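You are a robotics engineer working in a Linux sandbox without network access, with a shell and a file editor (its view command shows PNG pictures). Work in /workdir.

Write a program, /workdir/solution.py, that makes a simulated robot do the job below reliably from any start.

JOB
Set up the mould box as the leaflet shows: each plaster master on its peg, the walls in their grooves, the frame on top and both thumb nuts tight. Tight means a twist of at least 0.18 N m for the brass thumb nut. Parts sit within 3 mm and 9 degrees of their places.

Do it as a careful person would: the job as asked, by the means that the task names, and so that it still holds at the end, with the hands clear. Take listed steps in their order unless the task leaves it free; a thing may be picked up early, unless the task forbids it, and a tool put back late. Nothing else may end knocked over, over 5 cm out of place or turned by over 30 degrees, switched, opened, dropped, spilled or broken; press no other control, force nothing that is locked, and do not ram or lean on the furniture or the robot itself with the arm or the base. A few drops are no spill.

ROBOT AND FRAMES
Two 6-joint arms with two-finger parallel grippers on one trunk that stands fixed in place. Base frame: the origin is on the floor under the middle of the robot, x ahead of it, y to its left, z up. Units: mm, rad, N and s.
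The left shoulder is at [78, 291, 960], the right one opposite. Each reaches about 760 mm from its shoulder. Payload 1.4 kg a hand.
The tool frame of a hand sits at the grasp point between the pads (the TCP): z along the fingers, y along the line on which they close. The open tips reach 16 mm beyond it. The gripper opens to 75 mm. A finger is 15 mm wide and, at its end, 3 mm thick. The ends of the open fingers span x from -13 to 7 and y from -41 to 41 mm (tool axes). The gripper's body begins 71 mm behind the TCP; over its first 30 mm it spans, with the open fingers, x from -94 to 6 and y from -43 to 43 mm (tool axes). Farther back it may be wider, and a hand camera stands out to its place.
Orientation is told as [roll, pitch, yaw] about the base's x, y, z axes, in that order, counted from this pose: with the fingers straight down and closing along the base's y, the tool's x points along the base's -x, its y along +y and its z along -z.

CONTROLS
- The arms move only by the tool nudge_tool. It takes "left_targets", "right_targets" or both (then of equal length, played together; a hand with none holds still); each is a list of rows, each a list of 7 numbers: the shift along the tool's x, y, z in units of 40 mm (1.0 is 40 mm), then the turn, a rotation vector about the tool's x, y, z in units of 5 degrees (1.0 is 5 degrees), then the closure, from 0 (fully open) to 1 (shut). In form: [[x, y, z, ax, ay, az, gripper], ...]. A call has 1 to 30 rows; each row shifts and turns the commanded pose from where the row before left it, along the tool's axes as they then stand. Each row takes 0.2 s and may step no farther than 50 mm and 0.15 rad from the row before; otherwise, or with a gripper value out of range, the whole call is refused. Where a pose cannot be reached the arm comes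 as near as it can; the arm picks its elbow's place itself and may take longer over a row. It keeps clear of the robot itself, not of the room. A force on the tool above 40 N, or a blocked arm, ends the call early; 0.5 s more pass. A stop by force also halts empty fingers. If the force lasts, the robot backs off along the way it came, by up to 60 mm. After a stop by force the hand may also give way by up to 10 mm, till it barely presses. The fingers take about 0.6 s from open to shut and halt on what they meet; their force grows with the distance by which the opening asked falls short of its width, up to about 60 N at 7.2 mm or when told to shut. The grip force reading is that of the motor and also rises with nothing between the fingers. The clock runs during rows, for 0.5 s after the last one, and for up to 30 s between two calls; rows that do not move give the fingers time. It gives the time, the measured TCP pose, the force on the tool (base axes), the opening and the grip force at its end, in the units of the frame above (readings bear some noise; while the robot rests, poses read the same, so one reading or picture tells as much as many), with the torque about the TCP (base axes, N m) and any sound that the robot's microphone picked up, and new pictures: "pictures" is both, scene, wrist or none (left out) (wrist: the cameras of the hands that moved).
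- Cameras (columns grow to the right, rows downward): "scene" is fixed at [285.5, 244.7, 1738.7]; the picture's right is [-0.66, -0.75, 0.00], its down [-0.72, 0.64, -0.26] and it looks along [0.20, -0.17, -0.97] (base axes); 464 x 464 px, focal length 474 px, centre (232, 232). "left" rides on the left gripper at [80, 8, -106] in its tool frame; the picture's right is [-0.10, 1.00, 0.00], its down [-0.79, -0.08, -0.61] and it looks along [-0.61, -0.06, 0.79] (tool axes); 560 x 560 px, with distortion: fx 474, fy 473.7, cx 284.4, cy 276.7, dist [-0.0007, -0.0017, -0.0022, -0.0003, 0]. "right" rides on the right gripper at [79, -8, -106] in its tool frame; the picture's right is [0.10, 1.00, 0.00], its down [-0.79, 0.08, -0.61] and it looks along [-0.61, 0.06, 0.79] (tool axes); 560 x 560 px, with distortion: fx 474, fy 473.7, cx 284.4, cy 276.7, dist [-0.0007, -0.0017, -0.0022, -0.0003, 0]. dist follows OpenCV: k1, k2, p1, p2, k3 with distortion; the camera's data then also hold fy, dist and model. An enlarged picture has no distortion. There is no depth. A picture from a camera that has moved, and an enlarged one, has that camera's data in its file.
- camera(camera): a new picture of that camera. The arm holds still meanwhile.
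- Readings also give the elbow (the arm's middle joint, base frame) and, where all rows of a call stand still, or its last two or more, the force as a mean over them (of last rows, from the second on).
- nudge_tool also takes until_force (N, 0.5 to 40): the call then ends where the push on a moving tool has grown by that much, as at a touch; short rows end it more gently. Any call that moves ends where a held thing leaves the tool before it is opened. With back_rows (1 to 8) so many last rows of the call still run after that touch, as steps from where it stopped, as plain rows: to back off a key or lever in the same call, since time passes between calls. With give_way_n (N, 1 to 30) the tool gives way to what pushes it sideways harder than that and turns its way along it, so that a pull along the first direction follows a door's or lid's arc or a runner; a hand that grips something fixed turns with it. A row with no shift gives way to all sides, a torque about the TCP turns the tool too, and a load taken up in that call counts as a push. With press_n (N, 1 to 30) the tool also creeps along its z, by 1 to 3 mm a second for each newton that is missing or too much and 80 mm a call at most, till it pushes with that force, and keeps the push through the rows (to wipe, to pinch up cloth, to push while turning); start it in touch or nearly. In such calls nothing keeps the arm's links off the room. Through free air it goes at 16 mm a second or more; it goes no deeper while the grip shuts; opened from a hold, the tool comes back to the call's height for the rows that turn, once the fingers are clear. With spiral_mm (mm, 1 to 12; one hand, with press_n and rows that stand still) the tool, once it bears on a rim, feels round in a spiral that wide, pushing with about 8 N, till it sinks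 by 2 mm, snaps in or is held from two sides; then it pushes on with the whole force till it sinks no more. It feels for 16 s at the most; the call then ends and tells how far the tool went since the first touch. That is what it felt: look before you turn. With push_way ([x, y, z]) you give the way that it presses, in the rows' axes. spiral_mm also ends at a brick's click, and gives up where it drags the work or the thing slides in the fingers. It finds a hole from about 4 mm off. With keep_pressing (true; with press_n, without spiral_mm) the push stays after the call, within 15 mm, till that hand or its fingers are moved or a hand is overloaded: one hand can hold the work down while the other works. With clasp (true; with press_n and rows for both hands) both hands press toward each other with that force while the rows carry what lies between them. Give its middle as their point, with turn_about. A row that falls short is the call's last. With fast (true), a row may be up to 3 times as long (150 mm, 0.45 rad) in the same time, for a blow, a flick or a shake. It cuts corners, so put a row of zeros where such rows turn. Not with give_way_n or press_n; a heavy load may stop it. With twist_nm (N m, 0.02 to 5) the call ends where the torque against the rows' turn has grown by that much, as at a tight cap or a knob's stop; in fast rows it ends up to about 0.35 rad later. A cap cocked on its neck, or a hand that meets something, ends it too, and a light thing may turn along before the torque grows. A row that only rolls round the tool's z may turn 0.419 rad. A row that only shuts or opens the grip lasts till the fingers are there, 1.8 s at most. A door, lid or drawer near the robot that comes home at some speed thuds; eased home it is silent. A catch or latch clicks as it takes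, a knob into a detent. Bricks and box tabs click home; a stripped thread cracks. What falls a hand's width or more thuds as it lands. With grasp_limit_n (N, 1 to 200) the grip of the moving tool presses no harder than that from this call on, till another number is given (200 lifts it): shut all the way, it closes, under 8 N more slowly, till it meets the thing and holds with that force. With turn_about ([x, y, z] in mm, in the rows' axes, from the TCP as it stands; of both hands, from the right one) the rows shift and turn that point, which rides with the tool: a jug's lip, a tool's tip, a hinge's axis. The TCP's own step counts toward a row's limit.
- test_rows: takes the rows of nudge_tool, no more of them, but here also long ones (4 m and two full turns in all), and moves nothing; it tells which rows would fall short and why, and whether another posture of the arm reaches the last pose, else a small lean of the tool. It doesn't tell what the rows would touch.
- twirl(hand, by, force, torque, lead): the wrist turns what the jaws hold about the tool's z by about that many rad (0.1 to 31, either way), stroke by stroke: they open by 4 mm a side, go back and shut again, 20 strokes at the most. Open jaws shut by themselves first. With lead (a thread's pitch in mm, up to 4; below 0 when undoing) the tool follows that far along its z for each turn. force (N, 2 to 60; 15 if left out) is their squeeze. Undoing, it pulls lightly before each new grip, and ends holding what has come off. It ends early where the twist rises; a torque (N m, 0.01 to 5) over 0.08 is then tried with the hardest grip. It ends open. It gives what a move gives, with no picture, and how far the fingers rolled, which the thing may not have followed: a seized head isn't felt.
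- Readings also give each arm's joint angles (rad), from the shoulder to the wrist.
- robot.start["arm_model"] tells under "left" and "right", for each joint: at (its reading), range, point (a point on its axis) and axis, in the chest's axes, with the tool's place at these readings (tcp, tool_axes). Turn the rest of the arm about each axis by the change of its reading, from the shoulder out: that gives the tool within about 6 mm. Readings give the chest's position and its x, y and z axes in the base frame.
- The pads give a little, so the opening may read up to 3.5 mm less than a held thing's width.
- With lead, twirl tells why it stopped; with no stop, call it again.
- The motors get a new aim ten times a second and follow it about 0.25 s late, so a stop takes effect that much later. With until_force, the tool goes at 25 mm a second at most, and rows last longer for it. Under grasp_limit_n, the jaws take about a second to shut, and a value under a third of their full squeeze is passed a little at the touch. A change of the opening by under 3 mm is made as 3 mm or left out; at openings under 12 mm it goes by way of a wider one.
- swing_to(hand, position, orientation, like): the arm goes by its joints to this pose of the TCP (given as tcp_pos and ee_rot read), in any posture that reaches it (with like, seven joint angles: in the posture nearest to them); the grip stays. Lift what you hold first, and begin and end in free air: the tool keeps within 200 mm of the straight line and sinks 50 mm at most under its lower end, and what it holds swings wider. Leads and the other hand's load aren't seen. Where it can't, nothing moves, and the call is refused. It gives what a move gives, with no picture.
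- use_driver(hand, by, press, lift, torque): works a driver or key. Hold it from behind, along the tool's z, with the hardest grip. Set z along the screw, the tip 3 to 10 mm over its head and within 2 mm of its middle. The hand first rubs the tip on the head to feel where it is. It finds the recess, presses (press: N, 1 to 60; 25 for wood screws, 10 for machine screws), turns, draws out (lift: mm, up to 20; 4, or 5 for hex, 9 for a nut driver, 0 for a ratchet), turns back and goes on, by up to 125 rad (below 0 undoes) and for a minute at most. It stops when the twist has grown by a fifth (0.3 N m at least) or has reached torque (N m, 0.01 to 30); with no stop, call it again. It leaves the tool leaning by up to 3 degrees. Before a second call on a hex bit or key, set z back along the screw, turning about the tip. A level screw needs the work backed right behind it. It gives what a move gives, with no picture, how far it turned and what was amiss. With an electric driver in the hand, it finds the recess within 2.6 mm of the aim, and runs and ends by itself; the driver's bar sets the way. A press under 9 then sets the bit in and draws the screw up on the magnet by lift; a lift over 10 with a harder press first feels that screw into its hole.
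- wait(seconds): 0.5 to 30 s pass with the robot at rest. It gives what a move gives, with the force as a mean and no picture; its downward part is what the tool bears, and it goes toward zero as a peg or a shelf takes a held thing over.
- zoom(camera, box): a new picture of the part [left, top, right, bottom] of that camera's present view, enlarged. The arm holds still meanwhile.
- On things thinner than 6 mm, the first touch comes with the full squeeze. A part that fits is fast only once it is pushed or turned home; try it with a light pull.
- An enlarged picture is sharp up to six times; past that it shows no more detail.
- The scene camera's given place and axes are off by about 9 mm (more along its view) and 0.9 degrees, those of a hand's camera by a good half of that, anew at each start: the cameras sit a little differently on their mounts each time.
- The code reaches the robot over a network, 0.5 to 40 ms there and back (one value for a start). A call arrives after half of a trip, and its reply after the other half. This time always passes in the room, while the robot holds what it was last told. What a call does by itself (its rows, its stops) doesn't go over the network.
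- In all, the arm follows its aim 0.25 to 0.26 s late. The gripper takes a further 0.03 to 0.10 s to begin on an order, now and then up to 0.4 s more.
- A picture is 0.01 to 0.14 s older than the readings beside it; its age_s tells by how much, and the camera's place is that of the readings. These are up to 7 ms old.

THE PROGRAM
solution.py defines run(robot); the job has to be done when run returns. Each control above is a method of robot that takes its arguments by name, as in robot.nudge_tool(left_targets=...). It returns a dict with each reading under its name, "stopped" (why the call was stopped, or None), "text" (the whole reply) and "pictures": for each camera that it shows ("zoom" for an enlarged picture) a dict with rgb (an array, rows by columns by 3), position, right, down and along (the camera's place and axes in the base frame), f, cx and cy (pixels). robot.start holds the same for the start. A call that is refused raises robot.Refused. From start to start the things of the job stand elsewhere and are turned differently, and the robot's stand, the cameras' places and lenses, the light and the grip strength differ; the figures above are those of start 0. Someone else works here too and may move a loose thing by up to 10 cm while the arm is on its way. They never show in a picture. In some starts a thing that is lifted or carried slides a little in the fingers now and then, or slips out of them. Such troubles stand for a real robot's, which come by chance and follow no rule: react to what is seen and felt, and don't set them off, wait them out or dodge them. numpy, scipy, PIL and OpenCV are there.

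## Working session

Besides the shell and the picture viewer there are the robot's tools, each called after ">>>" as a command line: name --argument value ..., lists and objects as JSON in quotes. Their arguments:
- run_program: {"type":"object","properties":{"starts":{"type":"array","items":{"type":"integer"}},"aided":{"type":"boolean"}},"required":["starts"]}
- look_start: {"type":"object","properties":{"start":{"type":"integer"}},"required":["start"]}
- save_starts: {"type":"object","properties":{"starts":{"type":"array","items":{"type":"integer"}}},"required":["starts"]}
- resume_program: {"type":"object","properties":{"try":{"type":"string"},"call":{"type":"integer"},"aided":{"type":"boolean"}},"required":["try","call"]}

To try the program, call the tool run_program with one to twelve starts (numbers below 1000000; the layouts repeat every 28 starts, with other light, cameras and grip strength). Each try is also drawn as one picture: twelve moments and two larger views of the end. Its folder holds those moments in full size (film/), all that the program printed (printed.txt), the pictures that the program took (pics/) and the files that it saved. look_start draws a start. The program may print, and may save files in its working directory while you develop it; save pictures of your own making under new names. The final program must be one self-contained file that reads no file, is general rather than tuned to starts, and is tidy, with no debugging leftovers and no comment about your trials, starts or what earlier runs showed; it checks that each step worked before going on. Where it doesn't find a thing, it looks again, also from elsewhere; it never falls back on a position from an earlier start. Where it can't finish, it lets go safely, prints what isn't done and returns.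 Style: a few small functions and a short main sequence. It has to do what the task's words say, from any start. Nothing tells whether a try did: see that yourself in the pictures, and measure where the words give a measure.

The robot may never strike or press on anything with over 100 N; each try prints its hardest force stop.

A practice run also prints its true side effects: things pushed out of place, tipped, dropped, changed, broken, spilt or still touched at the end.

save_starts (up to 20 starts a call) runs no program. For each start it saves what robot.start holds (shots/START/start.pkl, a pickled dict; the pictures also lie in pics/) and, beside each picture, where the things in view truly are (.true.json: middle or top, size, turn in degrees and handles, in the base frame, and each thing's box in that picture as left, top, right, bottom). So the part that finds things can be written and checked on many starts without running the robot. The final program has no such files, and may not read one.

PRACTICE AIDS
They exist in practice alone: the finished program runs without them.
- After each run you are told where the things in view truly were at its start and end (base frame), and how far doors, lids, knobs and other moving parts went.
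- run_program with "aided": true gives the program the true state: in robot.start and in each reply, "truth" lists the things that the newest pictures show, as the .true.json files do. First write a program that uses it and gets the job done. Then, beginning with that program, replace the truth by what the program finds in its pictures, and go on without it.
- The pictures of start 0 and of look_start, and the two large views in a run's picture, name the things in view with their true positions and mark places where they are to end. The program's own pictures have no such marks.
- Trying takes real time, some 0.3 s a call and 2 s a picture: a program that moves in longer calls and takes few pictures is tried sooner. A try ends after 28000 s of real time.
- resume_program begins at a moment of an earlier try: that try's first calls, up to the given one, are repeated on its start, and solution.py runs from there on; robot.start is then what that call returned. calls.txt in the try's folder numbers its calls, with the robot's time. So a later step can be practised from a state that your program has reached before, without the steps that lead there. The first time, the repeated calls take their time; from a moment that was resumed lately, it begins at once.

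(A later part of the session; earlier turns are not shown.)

```bash
cd /workdir && cat src/d_hand.py src/dbg.py dev/build.sh dev/e5.py dev/m.py dev/pl.py
```

```text
# ---------------------------------------------------------------- arms

UPPER_ARM, FOREARM, ELBOW_BEND, WRIST = 264.0, 252.26, 0.24, 74.0
TOOL_OFFSET = np.array([44.0, 0.0, 166.3])
LOWEST = np.array([-2.5, -1.45, 0.30, -1.50, 0.3, -2.02])
HIGHEST = np.array([2.9, 2.0, 2.95, 1.50, 2.85, 2.02])
STICTION = np.array([0.008, 0.027, 0.011, 0.013, 0.013, 0.013])
SAG = np.array([0.0, 0.004, 0.0, 0.0, 0.0, 0.0])
LOOSENESS = np.r_[0.003, 0.004, 0.004, 0.008, 0.006, 0.006]
JAW = 75.0


def forward(q, side):
    """The tool's pose for joint angles q, and its Jacobian; side is 1 for the left arm, -1 for the right."""
    heading, pitch = -side * q[0], q[1] + q[2] + q[3]
    out = np.array([np.cos(heading), np.sin(heading), 0])
    links = [(UPPER_ARM, q[1]), (FOREARM, q[1] + q[2] - ELBOW_BEND), (WRIST, pitch)]
    points = np.cumsum([[60, 300 * side, 960], 20 * out]
                       + [length * (out * np.sin(a) + UP * np.cos(a)) for length, a in links], axis=0)
    last = rot(UP * heading) @ rot([0, pitch - np.pi, 0])
    R = last @ rot([side * (q[4] - np.pi / 2), 0, 0]) @ rot(UP * side * q[5]) @ DOWN
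    p = points[4] + R @ TOOL_OFFSET
    axes = np.array([-side * UP, last[:, 1], last[:, 1], last[:, 1], side * last[:, 0], -side * R[:, 2]])
    return pose(p, R), np.c_[np.cross(axes, p - points[[0, 1, 2, 3, 4, 4]]), axes].T


def inverse(T, side):
    """Joint angles for a tool pose, and how far (mm) the arm is from being stretched out."""
    w = T[:3, 3] - T[:3, :3] @ TOOL_OFFSET - [60, 300 * side, 960]
    heading = np.arctan2(w[1], w[0])
    R = rot(-UP * heading) @ T[:3, :3]
    pitch, swing = np.arctan2(R[0, 2], R[2, 2]) % (2 * np.pi), np.arcsin(np.clip(R[1, 2], -1, 1))
    rest = rot([-swing, 0, 0]) @ rot([0, np.pi - pitch, 0]) @ R @ DOWN
    r, z = np.hypot(w[0], w[1]) - 20 - WRIST * np.sin(pitch), w[2] - WRIST * np.cos(pitch)
    span = np.hypot(r, z)
    elbow = np.arccos(np.clip((span ** 2 - UPPER_ARM ** 2 - FOREARM ** 2) / (2 * UPPER_ARM * FOREARM), -1, 1))
    shoulder = np.arctan2(r, z) - np.arctan2(FOREARM * np.sin(elbow), UPPER_ARM + FOREARM * np.cos(elbow))
    q = [-side * heading, shoulder, elbow + ELBOW_BEND, pitch - shoulder - elbow - ELBOW_BEND,
         np.pi / 2 + side * swing, side * np.arctan2(rest[1, 0], rest[0, 0])]
    return np.array(q), UPPER_ARM + FOREARM - span


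class Arm:
    """One arm: where its tool truly is, and moves that allow for the friction of its joints."""

    def __init__(self, robot, name):
        self.robot, self.name, self.side = robot, name, 1 if name == "left" else -1
        self.closure = 0.0
        self.read(robot.start)
        self.mount = inv(self.told) @ View(robot.start["pictures"][name]).T
        self.error = np.zeros(15)
        self.doubt = np.diag(np.r_[0.012, 0.012, 0.012, 0.03, 0.03, 0.035, 8, 8, 4, [3] * 3, [0.008] * 3] ** 2)
        self.seen_at = self.q
        self.aim = self.told

    def read(self, reply):
        def get(key):
            return np.array(reply[f"{self.name}_{key}"], float)

        self.told = pose(get("tcp_pos"), Rotation.from_euler("xyz", get("ee_rot")).as_matrix() @ DOWN)
        self.width, self.push = float(get("width")), np.r_[get("force"), get("torque")]
        q = np.delete(get("joint angles"), 2)
        T, J = forward(q, self.side)
        trust = np.array([10, 10, 10, 2e3, 2e3, 2e3])
        J = J * trust[:, None]
        self.q = q + np.linalg.solve(J.T @ J + np.eye(6) * 1600 ** 2, J.T @ (gap(T, self.told) * trust))

    # The error holds six joint offsets, a shift of the arm's foot and a pose error of the tool.

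    def true_pose(self, q, error=None):
        e = self.error if error is None else error
        return nudged(pose(e[6:9]) @ forward(q + e[:6], self.side)[0], e[9:])

    def joints(self, T):
        e = self.error
        q, spare = inverse(pose(-e[6:9]) @ T @ inv(nudged(np.eye(4), e[9:])), self.side)
        return q - e[:6], spare

    @property
    def tool(self):
        return self.true_pose(self.q)

    def slack(self, T):
        """How easily the arm takes a pose: below zero it is out of reach."""
        q, spare = self.joints(T)
        return min(spare - 4, 200 * (q - LOWEST).min(), 200 * (HIGHEST - q).min())

    def learn(self, camera, information):
        """A Kalman step on the error, from a true pose of the camera."""
        moved = np.minimum(abs(self.q - self.seen_at) / 0.03 + 0.3, 1) + abs(self.q - self.seen_at)
        self.doubt[:6, :6] += np.diag((LOOSENESS * moved) ** 2)
        self.seen_at = self.q
        for_now = self.tool @ self.mount
        J = np.array([gap(for_now, self.true_pose(self.q, self.error + 1e-4 * e) @ self.mount) * 1e4
                      for e in np.eye(15)]).T
        noise = 0.2 * np.linalg.inv(information + 1e-6 * np.eye(6))
        gain = self.doubt @ J.T @ np.linalg.inv(J @ self.doubt @ J.T + noise)
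        self.error = self.error + gain @ gap(for_now, camera)
        self.doubt = self.doubt - gain @ J @ self.doubt

    def look(self):
        """A picture from the hand's camera, placed by the mat's grid."""
        return self.place_view(View(self.robot.camera(camera=self.name)["pictures"][self.name]))

    def place_view(self, view):
        view.T = self.tool @ self.mount
        found = mat_pose(view)
        before = view.T  #dbg
        if found:
            self.learn(*found)
        view.T = found[0] if found else view.T
        keep_view(self, view, before, found)  #dbg
        return view

    def zoom(self, view, box):
        """An enlarged part of a view that was just taken."""
        close = View(self.robot.zoom(camera=self.name, box=[int(b) for b in box])["pictures"]["zoom"])
        close.T = view.T
        keep_view(self, close, view.T, None)  #dbg
        return close

    def swing(self, q):
        """Goes to joint angles q by an absolute command, so that the aim is known afterwards."""
        self.aim = forward(q, self.side)[0]
        angles = Rotation.from_matrix(self.aim[:3, :3] @ DOWN).as_euler("xyz")
        self.read(self.robot.swing_to(hand=self.name, position=self.aim[:3, 3].tolist(), orientation=angles.tolist()))

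    def rows(self, aims):
        rows = []
        for q in aims:
            T = forward(q - SAG, self.side)[0]
            whole = gap(self.aim, T)
            parts = int(max(norm(whole[:3]) / 49, norm(whole[3:]) / 0.148)) + 1
            for _ in range(parts):
                R = self.aim[:3, :3]
                step = np.r_[R.T @ whole[:3], R.T @ whole[3:]] / parts
                rows.append([*(step[:3] / 40).tolist(), *(np.degrees(step[3:]) / 5).tolist(), self.closure])
                self.aim = nudged(self.aim, step)
        return rows

    def play(self, aims, **options):
        """Commands these joint angles one after the other."""
        rows = self.rows(aims)
        for k in range(0, len(rows), 30):
            reply = self.robot.nudge_tool(**{f"{self.name}_targets": rows[k:k + 30]}, **options)
            self.read(reply)
            if reply["stopped"] or "out of reach" in reply["text"]:
                note("STOP", reply["stopped"], reply["text"][-300:])  #dbg
                self.swing(self.q - SAG)
                return False
        return True

    def follow(self, path, **options):
        """Follows joint angles with each joint led by its stiction, then eases off."""
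        path = np.array([self.q, *path])
        lead = STICTION * np.clip(np.diff(path, axis=0) / 0.003, -1, 1)
        led = path[1:] + lead
        return self.play([*led, led[-1], path[-1]], **options)

    def line(self, T, step=20.0):
        """Joint angles along the straight way to a pose."""
        start = self.tool
        whole = gap(start, T)
        count = int(max(norm(whole[:3]) / step, norm(whole[3:]) / 0.1)) + 1
        return [self.joints(pose(start[:3, 3] + s * whole[:3], rot(s * whole[3:]) @ start[:3, :3]))[0]
                for s in np.arange(1, count + 1) / count]

    def arc(self, T):
        """Joint angles along a sweep to a pose, with the height changing evenly."""
        goal, start = self.joints(T)[0], self.tool
        count = int(max(norm(gap(start, T)[:3]) / 38, abs(goal - self.q).max() / 0.125)) + 1
        path = []
        for s in np.r_[np.arange(1, count) / count, 1 - 0.25 / count, 1]:
            between = self.true_pose(self.q + s * (goal - self.q))
            between[2, 3] = start[2, 3] + s * (T[2, 3] - start[2, 3])
            path.append(np.clip(self.joints(between)[0], LOWEST, HIGHEST))
        return path

    def go(self, T, step=20.0):
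        done = self.follow(self.line(T, step))
        note(self.name, "go", T[:3, 3], "miss", gap(self.tool, T)[:3], (self.q - self.joints(T)[0]) * 1e3)  #dbg
        return done

    def travel(self, T):
        done = self.follow(self.arc(T))
        note(self.name, "travel", T[:3, 3], "miss", gap(self.tool, T)[:3], (self.q - self.joints(T)[0]) * 1e3)  #dbg
        return done

    def settle(self, T, point=(0, 0, 0), within=(0.4, 1.5, 0.015), tries=5):
        """Pulses the joints till a point of the tool is where pose T has it: sideways, in height, in turn."""
        limits = np.array([within[0], within[0], within[1], within[2], within[2], within[2]])
        for _ in range(tries):
            here = self.tool @ pose(point)
            miss = gap(here, T @ pose(point)) / limits
            if max(norm(miss[:2]), abs(miss[2:]).max()) < 1:
                return True
            J = np.array([gap(here, self.true_pose(self.q + 1e-4 * e) @ pose(point)) * 1e4 for e in np.eye(6)]).T
            J /= limits[:, None]
            free = np.ones(6, bool)
            for least in ([0, 0.005, 0, 0, 0, 0], [0.002, 0.005, 0.006, 0, 0, 0], [0.002, 0.005, 0.006, 0.001, 0.001, 0.002], 0):
                change = np.zeros(6)
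                change[free] = np.linalg.solve(J[:, free].T @ J[:, free] + 1e3 * np.eye(free.sum()), J[:, free].T @ miss)
                free &= abs(change) >= least
            goal = self.q + change
            led = goal + np.sign(change) * (STICTION + [0, 0.003, 0.003, 0, 0, 0])
            was = self.q  #dbg
            self.play([led, led, goal])
            note("  pulse", miss * limits, "want", change * 1e3, "got", (self.q - was) * 1e3)  #dbg
        return False

    def grip(self, width, **options):
        self.closure = float(np.clip(1 - width / JAW, 0, 1))
        reply = self.robot.nudge_tool(**{f"{self.name}_targets": [[0] * 6 + [self.closure]]}, **options)
        self.read(reply)
        note(self.name, "grip", width, "->", self.width, reply[f"{self.name}_grasp_force"])  #dbg


import pickle, time
np.set_printoptions(precision=2, suppress=True, linewidth=220)
_LOG = open("log.txt", "w")
_V = []
_ROBOT = []
def note(*a):
    print("[%d|%.0f]" % (_ROBOT[0].calls, _ROBOT[0].t) if _ROBOT else "", *[round(float(x), 2) if isinstance(x, (float, np.floating)) else x for x in a], file=_LOG, flush=True)
def keep_view(arm, view, before, found):
    n = len(_V); _V.append(1); view.n = n
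    cv2.imwrite(f"v{n:03d}.png", view.rgb[:, :, ::-1])
    pickle.dump(dict(K=view.K, dist=view.dist, T=view.T, name=arm.name, q=arm.q, width=arm.width, tool=arm.tool, mount=arm.mount, told=arm.told,
                     found=found is not None, truth=_ROBOT[0].truth if _ROBOT else None), open(f"v{n:03d}.pkl", "wb"))
    g = gap(before, view.T)
    if view.f < 500: note(arm.name, "VIEW", n, "grid" if found else "NOGRID", getattr(view, "grid", None), "innov", g[:3], np.degrees(g[3:]), "at tcp", gap(before @ inv(arm.mount), arm.tool)[:3])
class Spy:
    def __init__(s, robot):
        s.robot, s.calls, s.t, s.start, s.Refused = robot, 0, robot.start["t"], robot.start, robot.Refused
        s.truth = robot.start.get("truth"); _ROBOT[:] = [s]
    def __getattr__(s, name):
        def call(**k):
            r = getattr(s.robot, name)(**k); s.calls += 1; s.t = r.get("t", s.t)
            if r.get("truth") and r.get("pictures"): s.truth = r["truth"]
            odd = [l for l in r["text"].split("\n") if not l.startswith(("left_", "right_", "t:", "chest", "truth")) and "joints allow" not in l]
            if name not in ("camera", "zoom") and (odd or r.get("stopped")): note("   TEXT", name, r.get("stopped"), odd)
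            return r
        return call
def truly(name, k=0):
    t = [t for t in _ROBOT[0].truth or [] if name in t["name"]]
    return t[k] if len(t) > k else None
#!/bin/bash
# build.sh [experiment file] : dev build with logging;  build.sh final : the clean program
cd /workdir
if [ "$1" = final ]; then cat src/[a-z]_*.py | grep -v '#dbg$' > solution.py
else cat src/[a-z]_*.py src/dbg.py $1 > solution.py; fi
python3 -m py_compile solution.py && rm -rf __pycache__
def eye(arm,target,dist,yaw,lean):
    T=downward((0,0,0),yaw,lean);cam=T@arm.mount
    T[:3,3]=np.array(target)-cam[:3,3]-dist*(cam[:3,2]-0.25*cam[:3,1]);return T
def shot(arm,P,half=70):
    v=arm.look();u=v.project(P).clip(half,560-half)
    arm.zoom(v,[*(u-half),*(u+half)])
def run(robot):
    robot=Spy(robot);L,R=Arm(robot,'left'),Arm(robot,'right')
    TR={t['name']:t for t in robot.truth}
    for a in (L,R):
        a.error[6:8]=(-17,13);a.place_view(View(robot.start['pictures'][a.name]));a.swing(a.q)
    off=np.array([-17,13,0])
    P=lambda n:np.array([t for k,t in TR.items() if n in k][0]['centre'])+off
    Y=lambda n:np.radians([t for k,t in TR.items() if n in k][0]['yaw'])
    for a,n in ((L,'plate'),(L,'holder'),(R,'frame'),(R,'plate')):
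        o=R if a is L else L
        o.travel(downward((200,480*o.side,930),0))
        for yaw,lean,d in ((0,-.15,250),(-1.3,0,230),(0.9,0,230),(-.6,0,200),(0.2,0.3,220)):
            T=eye(a,P(n)*[1,1,0]+[0,0,760],d,yaw*a.side,lean);T[2,3]=max(T[2,3],845)
            if a.slack(T)<0: note('skip',n,yaw);continue
            a.travel(T);shot(a,P(n)*[1,1,0]+[0,0,760],140)
    L.travel(downward((200,480,930),0))
    for a,n,w in ((R,'floor',0),(R,'fluted',0),(R,'nut',0),(L,'double',0),(L,'wall block',0)):
        o=R if a is L else L
        o.travel(downward((200,480*o.side,930),0))
        for yaw in (-1.4,-.3,.9):
            T=eye(a,P(n),170,yaw*a.side,0);T[2,3]=max(T[2,3],815)
            a.travel(raised(T,30));a.go(T);shot(a,P(n),60)
        yaw=wrap(Y(n),np.pi if 'wall' in n else np.pi/2)
        top=2*P(n)[2]-740
        T=downward([*P(n)[:2],top-9+16],yaw)
        a.grip(50);a.travel(raised(T,45));a.look();a.go(raised(T,15));a.look();a.go(T);a.settle(T);a.look();a.settle(T)
        a.grip(0);a.look();T=a.tool
        a.go(raised(T,70));shot(a,at(a.tool,(0,0,16)),90)
        S=pose((400,90*a.side,990),rot([-a.side*1.5,0,0])@rot(UP*a.side*-.0)@DOWN)
        S=pose((400,60*a.side,960),rot([-a.side*1.45,0,0])@DOWN)
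        a.travel(downward((380,200*a.side,940),0));a.travel(S)
        E=eye(o,at(a.tool,(0,0,20)),190,a.side*1.5,.55);note('slack',a.slack(S),o.slack(E))
        o.travel(E);v=o.look();u=v.project(at(a.tool,(0,0,20))).clip(75,485);o.zoom(v,[*(u-75),*(u+75)])
        o.travel(downward((200,480*o.side,930),0))
        a.travel(downward((380,200*a.side,940),0));a.travel(raised(T,60));a.go(raised(T,1),10);a.grip(50);a.go(raised(T,70));a.grip(75)
import sys,cv2,numpy as np
# m.py out cols files...
out,cols=sys.argv[1],int(sys.argv[2]);ims=[cv2.imread(f) for f in sys.argv[3:]]
H=max(i.shape[0] for i in ims);W=max(i.shape[1] for i in ims)
ims=[cv2.copyMakeBorder(i,0,H-i.shape[0],0,W-i.shape[1],0) for i in ims]
while len(ims)%cols: ims.append(np.zeros_like(ims[0]))
cv2.imwrite(out,np.vstack([np.hstack(ims[i:i+cols]) for i in range(0,len(ims),cols)]))
import numpy as np,cv2
def jet(c,lo=None,hi=None):
    c=np.asarray(c,float);lo=c.min() if lo is None else lo;hi=c.max() if hi is None else hi
    return cv2.applyColorMap((np.clip((c-lo)/(hi-lo+1e-9),0,1)*255).astype('u1')[:,None],cv2.COLORMAP_JET)[:,0]
def scat(x,y,c=None,yl=None,xl=None,W=560,H=400,title='',r=1,line=False):
    x=np.asarray(x,float);y=np.asarray(y,float)
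    im=np.full((H,W,3),255,'u1');xl=xl or (x.min(),x.max()+1e-9);yl=yl or (y.min(),y.max()+1e-9)
    U=lambda x:40+(x-xl[0])/(xl[1]-xl[0])*(W-50);V=lambda y:H-20-(y-yl[0])/(yl[1]-yl[0])*(H-40)
    for t in np.linspace(*xl,6): cv2.line(im,(int(U(t)),20),(int(U(t)),H-20),(220,220,220));cv2.putText(im,'%.4g'%t,(int(U(t))-15,H-5),0,.4,(0,0,0))
    for t in np.linspace(*yl,5): cv2.line(im,(40,int(V(t))),(W-10,int(V(t))),(220,220,220));cv2.putText(im,'%.3g'%t,(0,int(V(t))+4),0,.4,(0,0,0))
    col=jet(c) if c is not None else np.zeros((len(x),3))
    if line: cv2.polylines(im,[np.c_[U(x),V(y)].astype(int)],False,(170,170,170))
    for a,b,k in zip(U(x),V(y),col): cv2.circle(im,(int(a),int(b)),r-1 if r==1 else r,tuple(int(v) for v in k),-1)
    cv2.putText(im,title,(45,14),0,.5,(0,0,0))
    return im
def tile(ims,cols,path='v/a.png'):
    H=max(i.shape[0] for i in ims);W=max(i.shape[1] for i in ims)
    ims=[cv2.copyMakeBorder(np.ascontiguousarray(i),0,H-i.shape[0],0,W-i.shape[1],0) for i in ims]
    while len(ims)%cols: ims.append(np.zeros_like(ims[0]))
    cv2.imwrite(path,np.vstack([np.hstack(ims[i:i+cols]) for i in range(0,len(ims),cols)]))
```

```bash
cd /workdir && R=runs/010_start0; python3 dev/m.py v/a.png 2 $R/v003.png $R/v005.png $R/v007.png $R/v009.png; python3 dev/m.py v/b.png 2 $R/v011.png $R/v013.png $R/v015.png $R/v017.png; python3 dev/m.py v/c.png 2 $R/v019.png $R/v021.png $R/v023.png $R/v025.png; python3 -c "
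import cv2;print(cv2.imread('$R/v003.png').shape)"
```

```text
(560, 560, 3)
```

View /workdir/v/a.png

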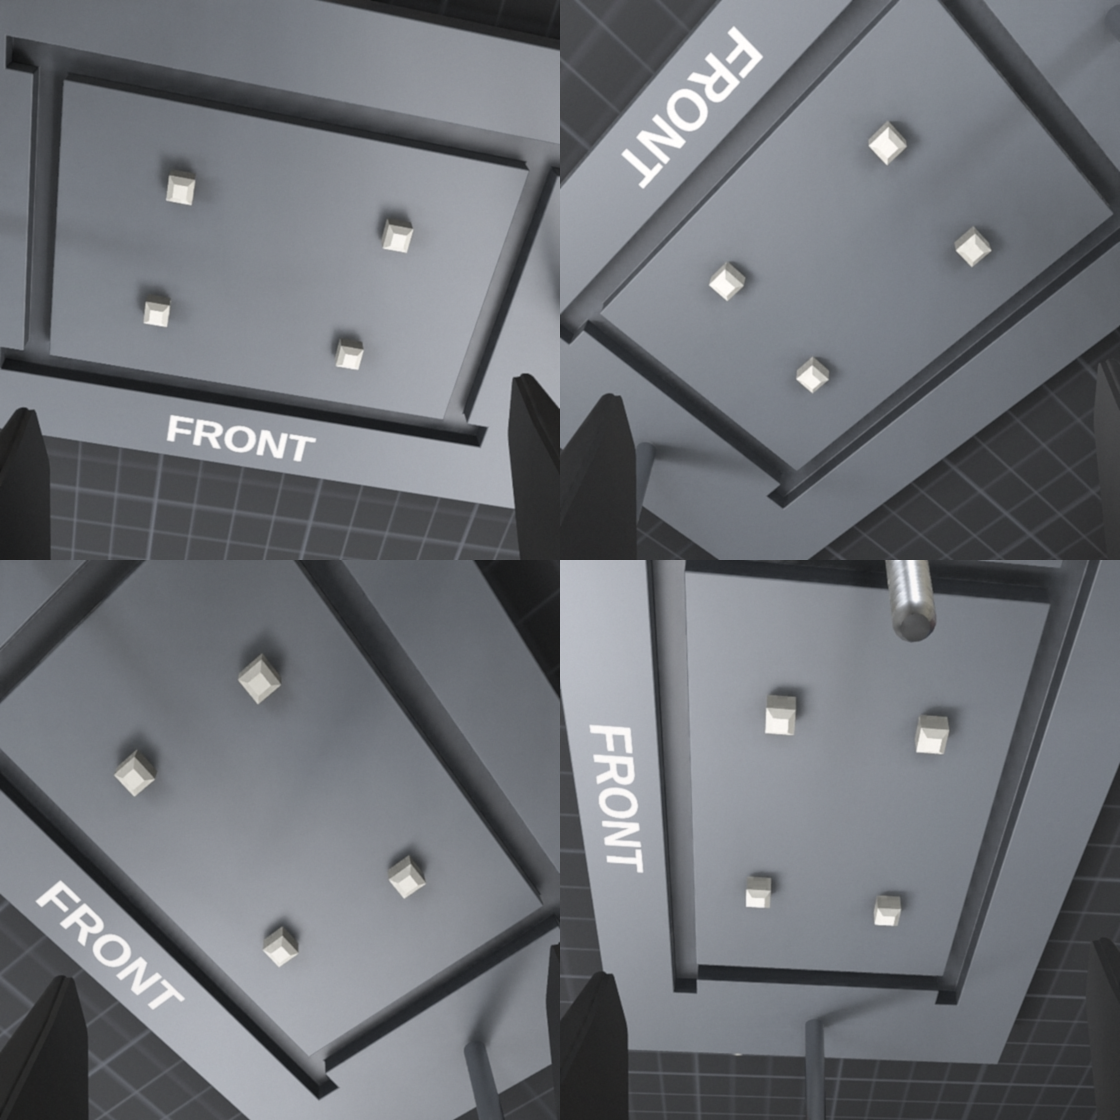

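View /workdir/v/b.png

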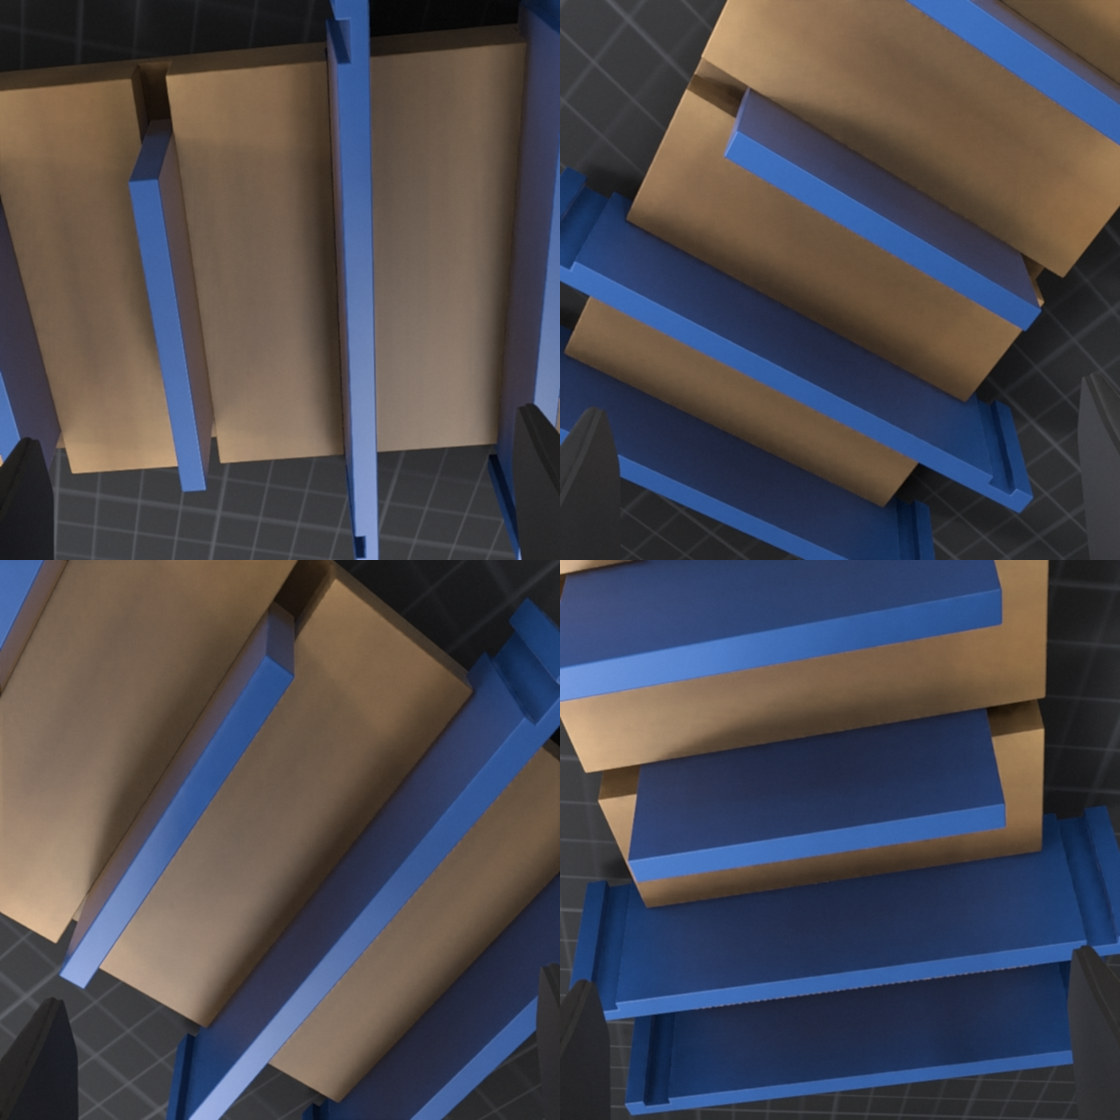

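View /workdir/v/c.png

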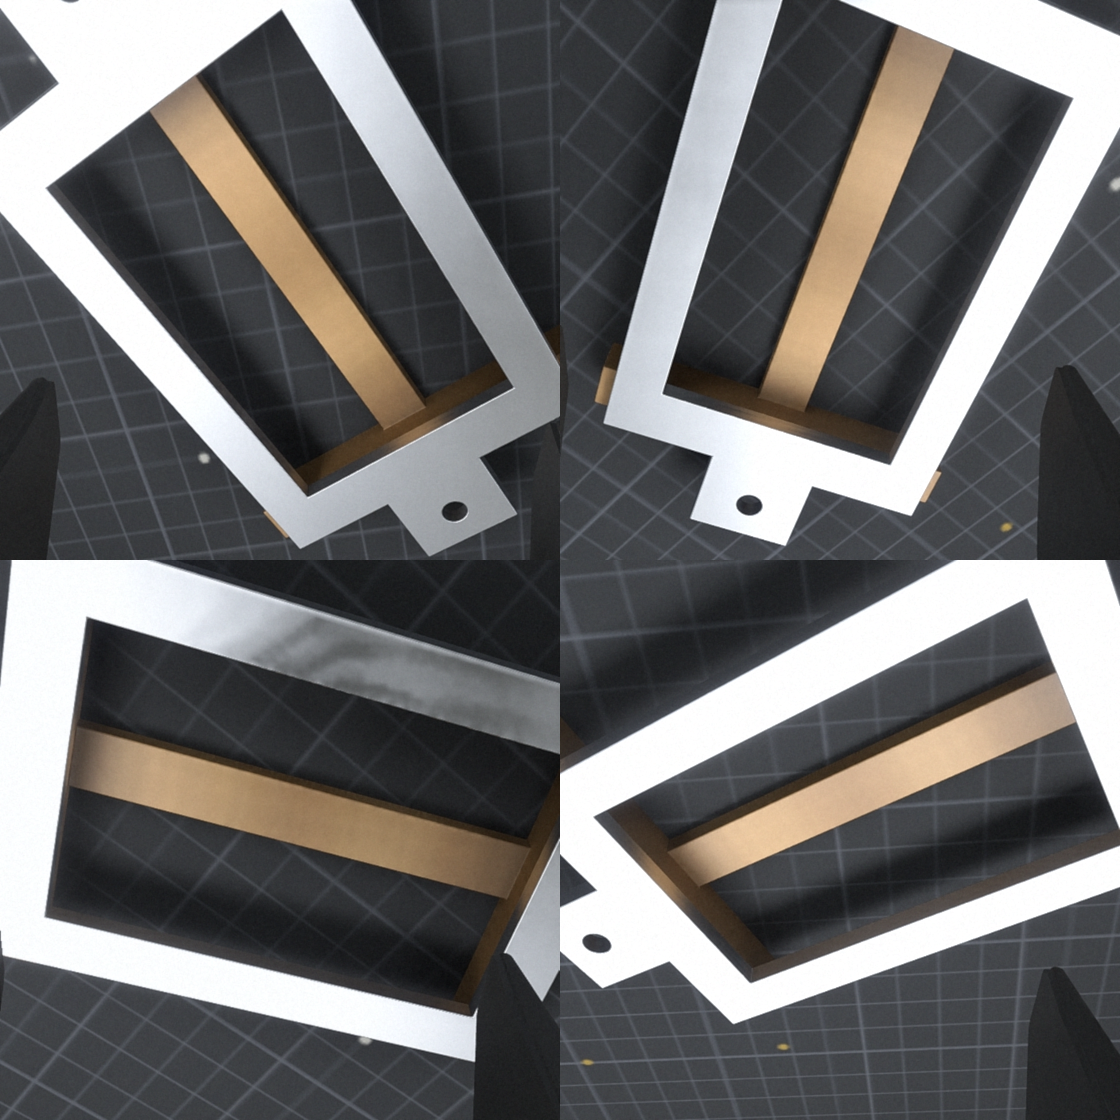

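```bash
cd /workdir && R=runs/010_start0; cat > dev/m2.py <<'E'
import sys,cv2,numpy as np
# m2.py out cols size run n n n
out,cols,S,R=sys.argv[1],int(sys.argv[2]),int(sys.argv[3]),sys.argv[4]
ims=[]
for n in sys.argv[5:]:
    i=cv2.imread(f'{R}/v{int(n):03d}.png')
    if i is None: continue
    i=cv2.resize(i,(S,S),interpolation=cv2.INTER_AREA);cv2.putText(i,n,(4,16),0,.55,(0,255,255),1);ims.append(i)
while len(ims)%cols: ims.append(np.zeros_like(ims[0]))
cv2.imwrite(out,np.vstack([np.hstack(ims[i:i+cols]) for i in range(0,len(ims),cols)]))
E
python3 dev/m2.py v/a.png 3 420 $R 27 29 31 33 34 35 37 38 39;  python3 dev/m2.py v/b.png 3 420 $R 41 43 45 47 48 49 51 52 53
```

```text
(no output)
```

View /workdir/v/a.png

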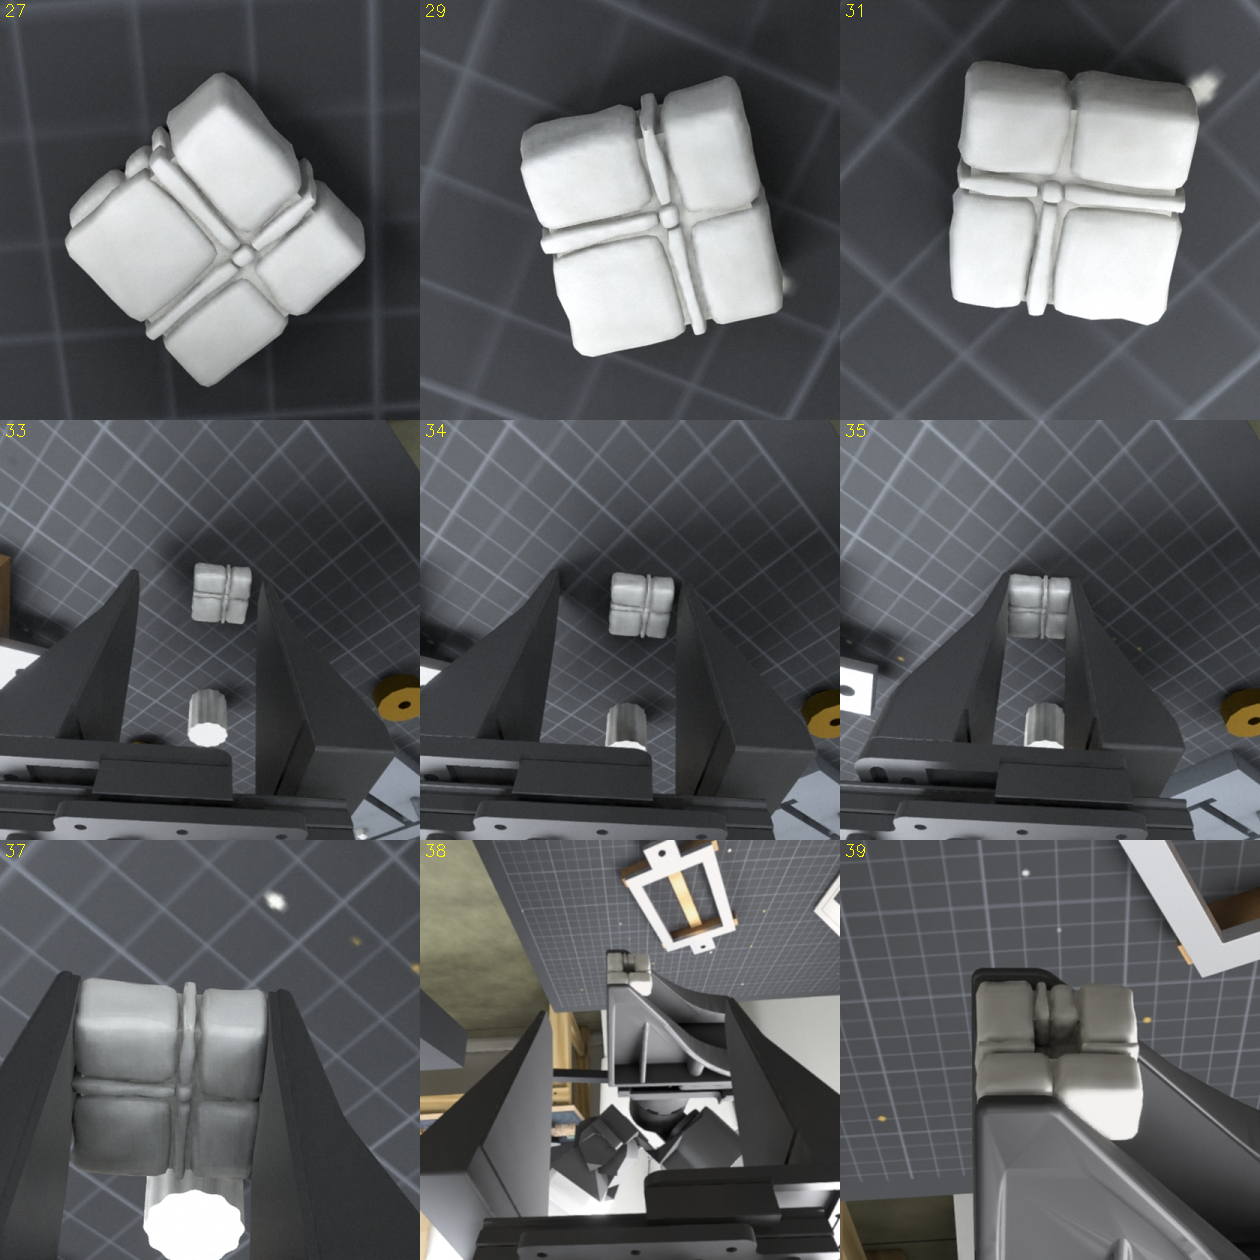

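View /workdir/v/b.png

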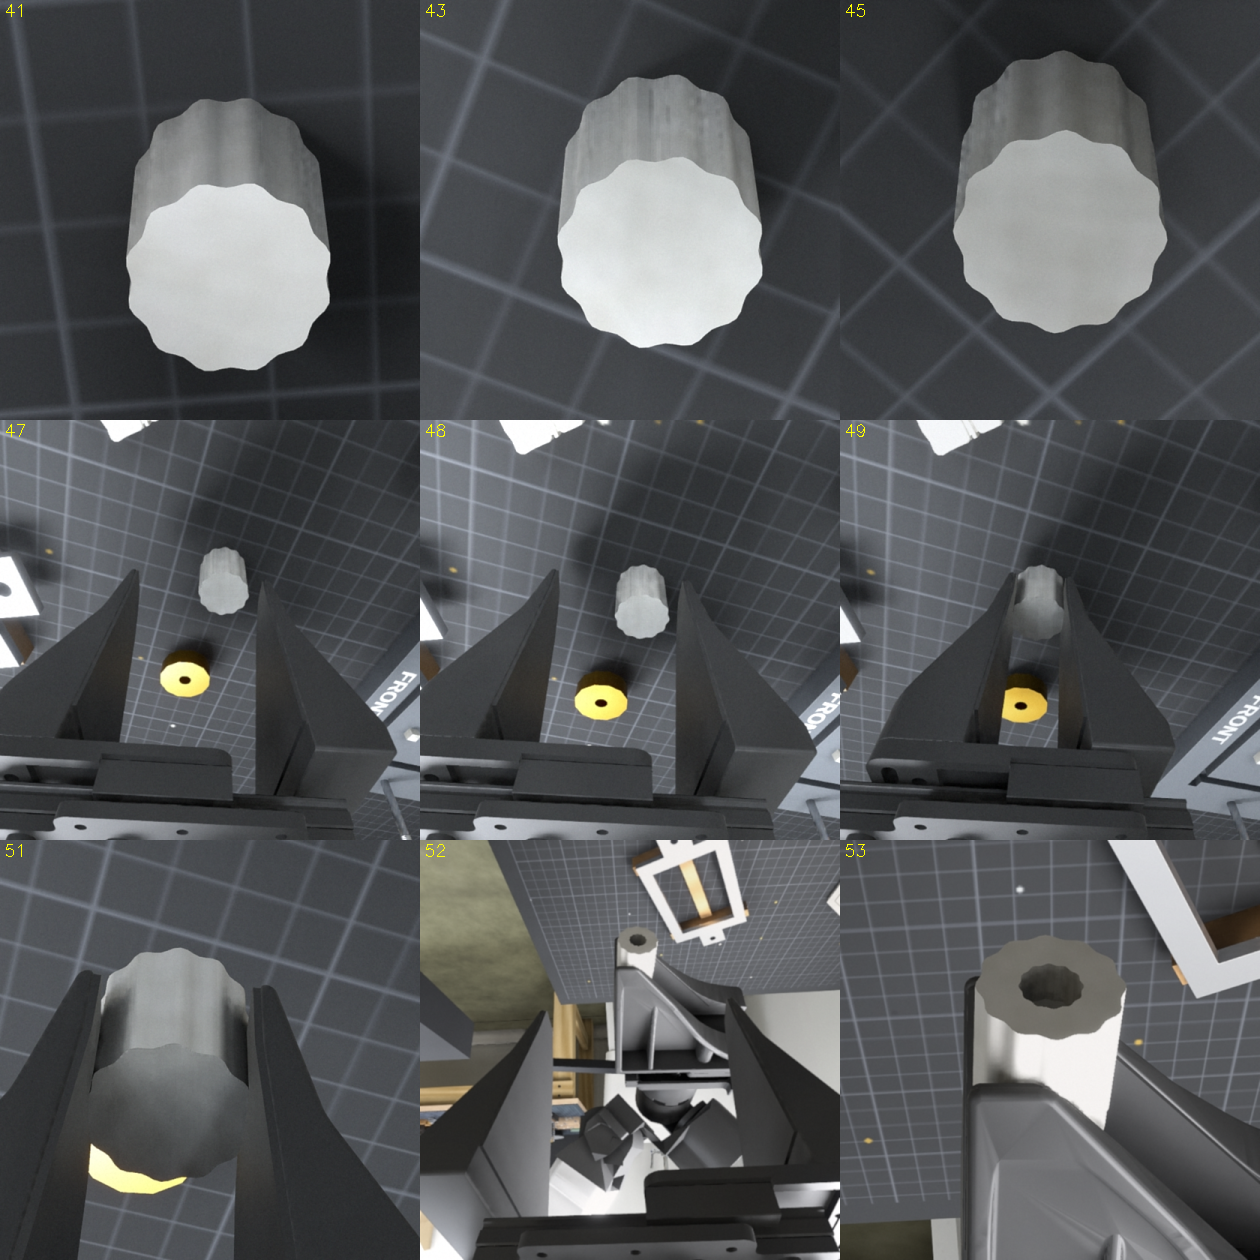

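```bash
cd /workdir && R=runs/010_start0; python3 dev/m2.py v/a.png 3 420 $R 55 57 59 61 62 63 65 66 67;  python3 dev/m2.py v/b.png 3 420 $R 69 71 73 75 76 77 79 80 81; python3 dev/m2.py v/c.png 3 420 $R 83 85 87 89 90 91 93 94 95
```

```text
(no output)
```

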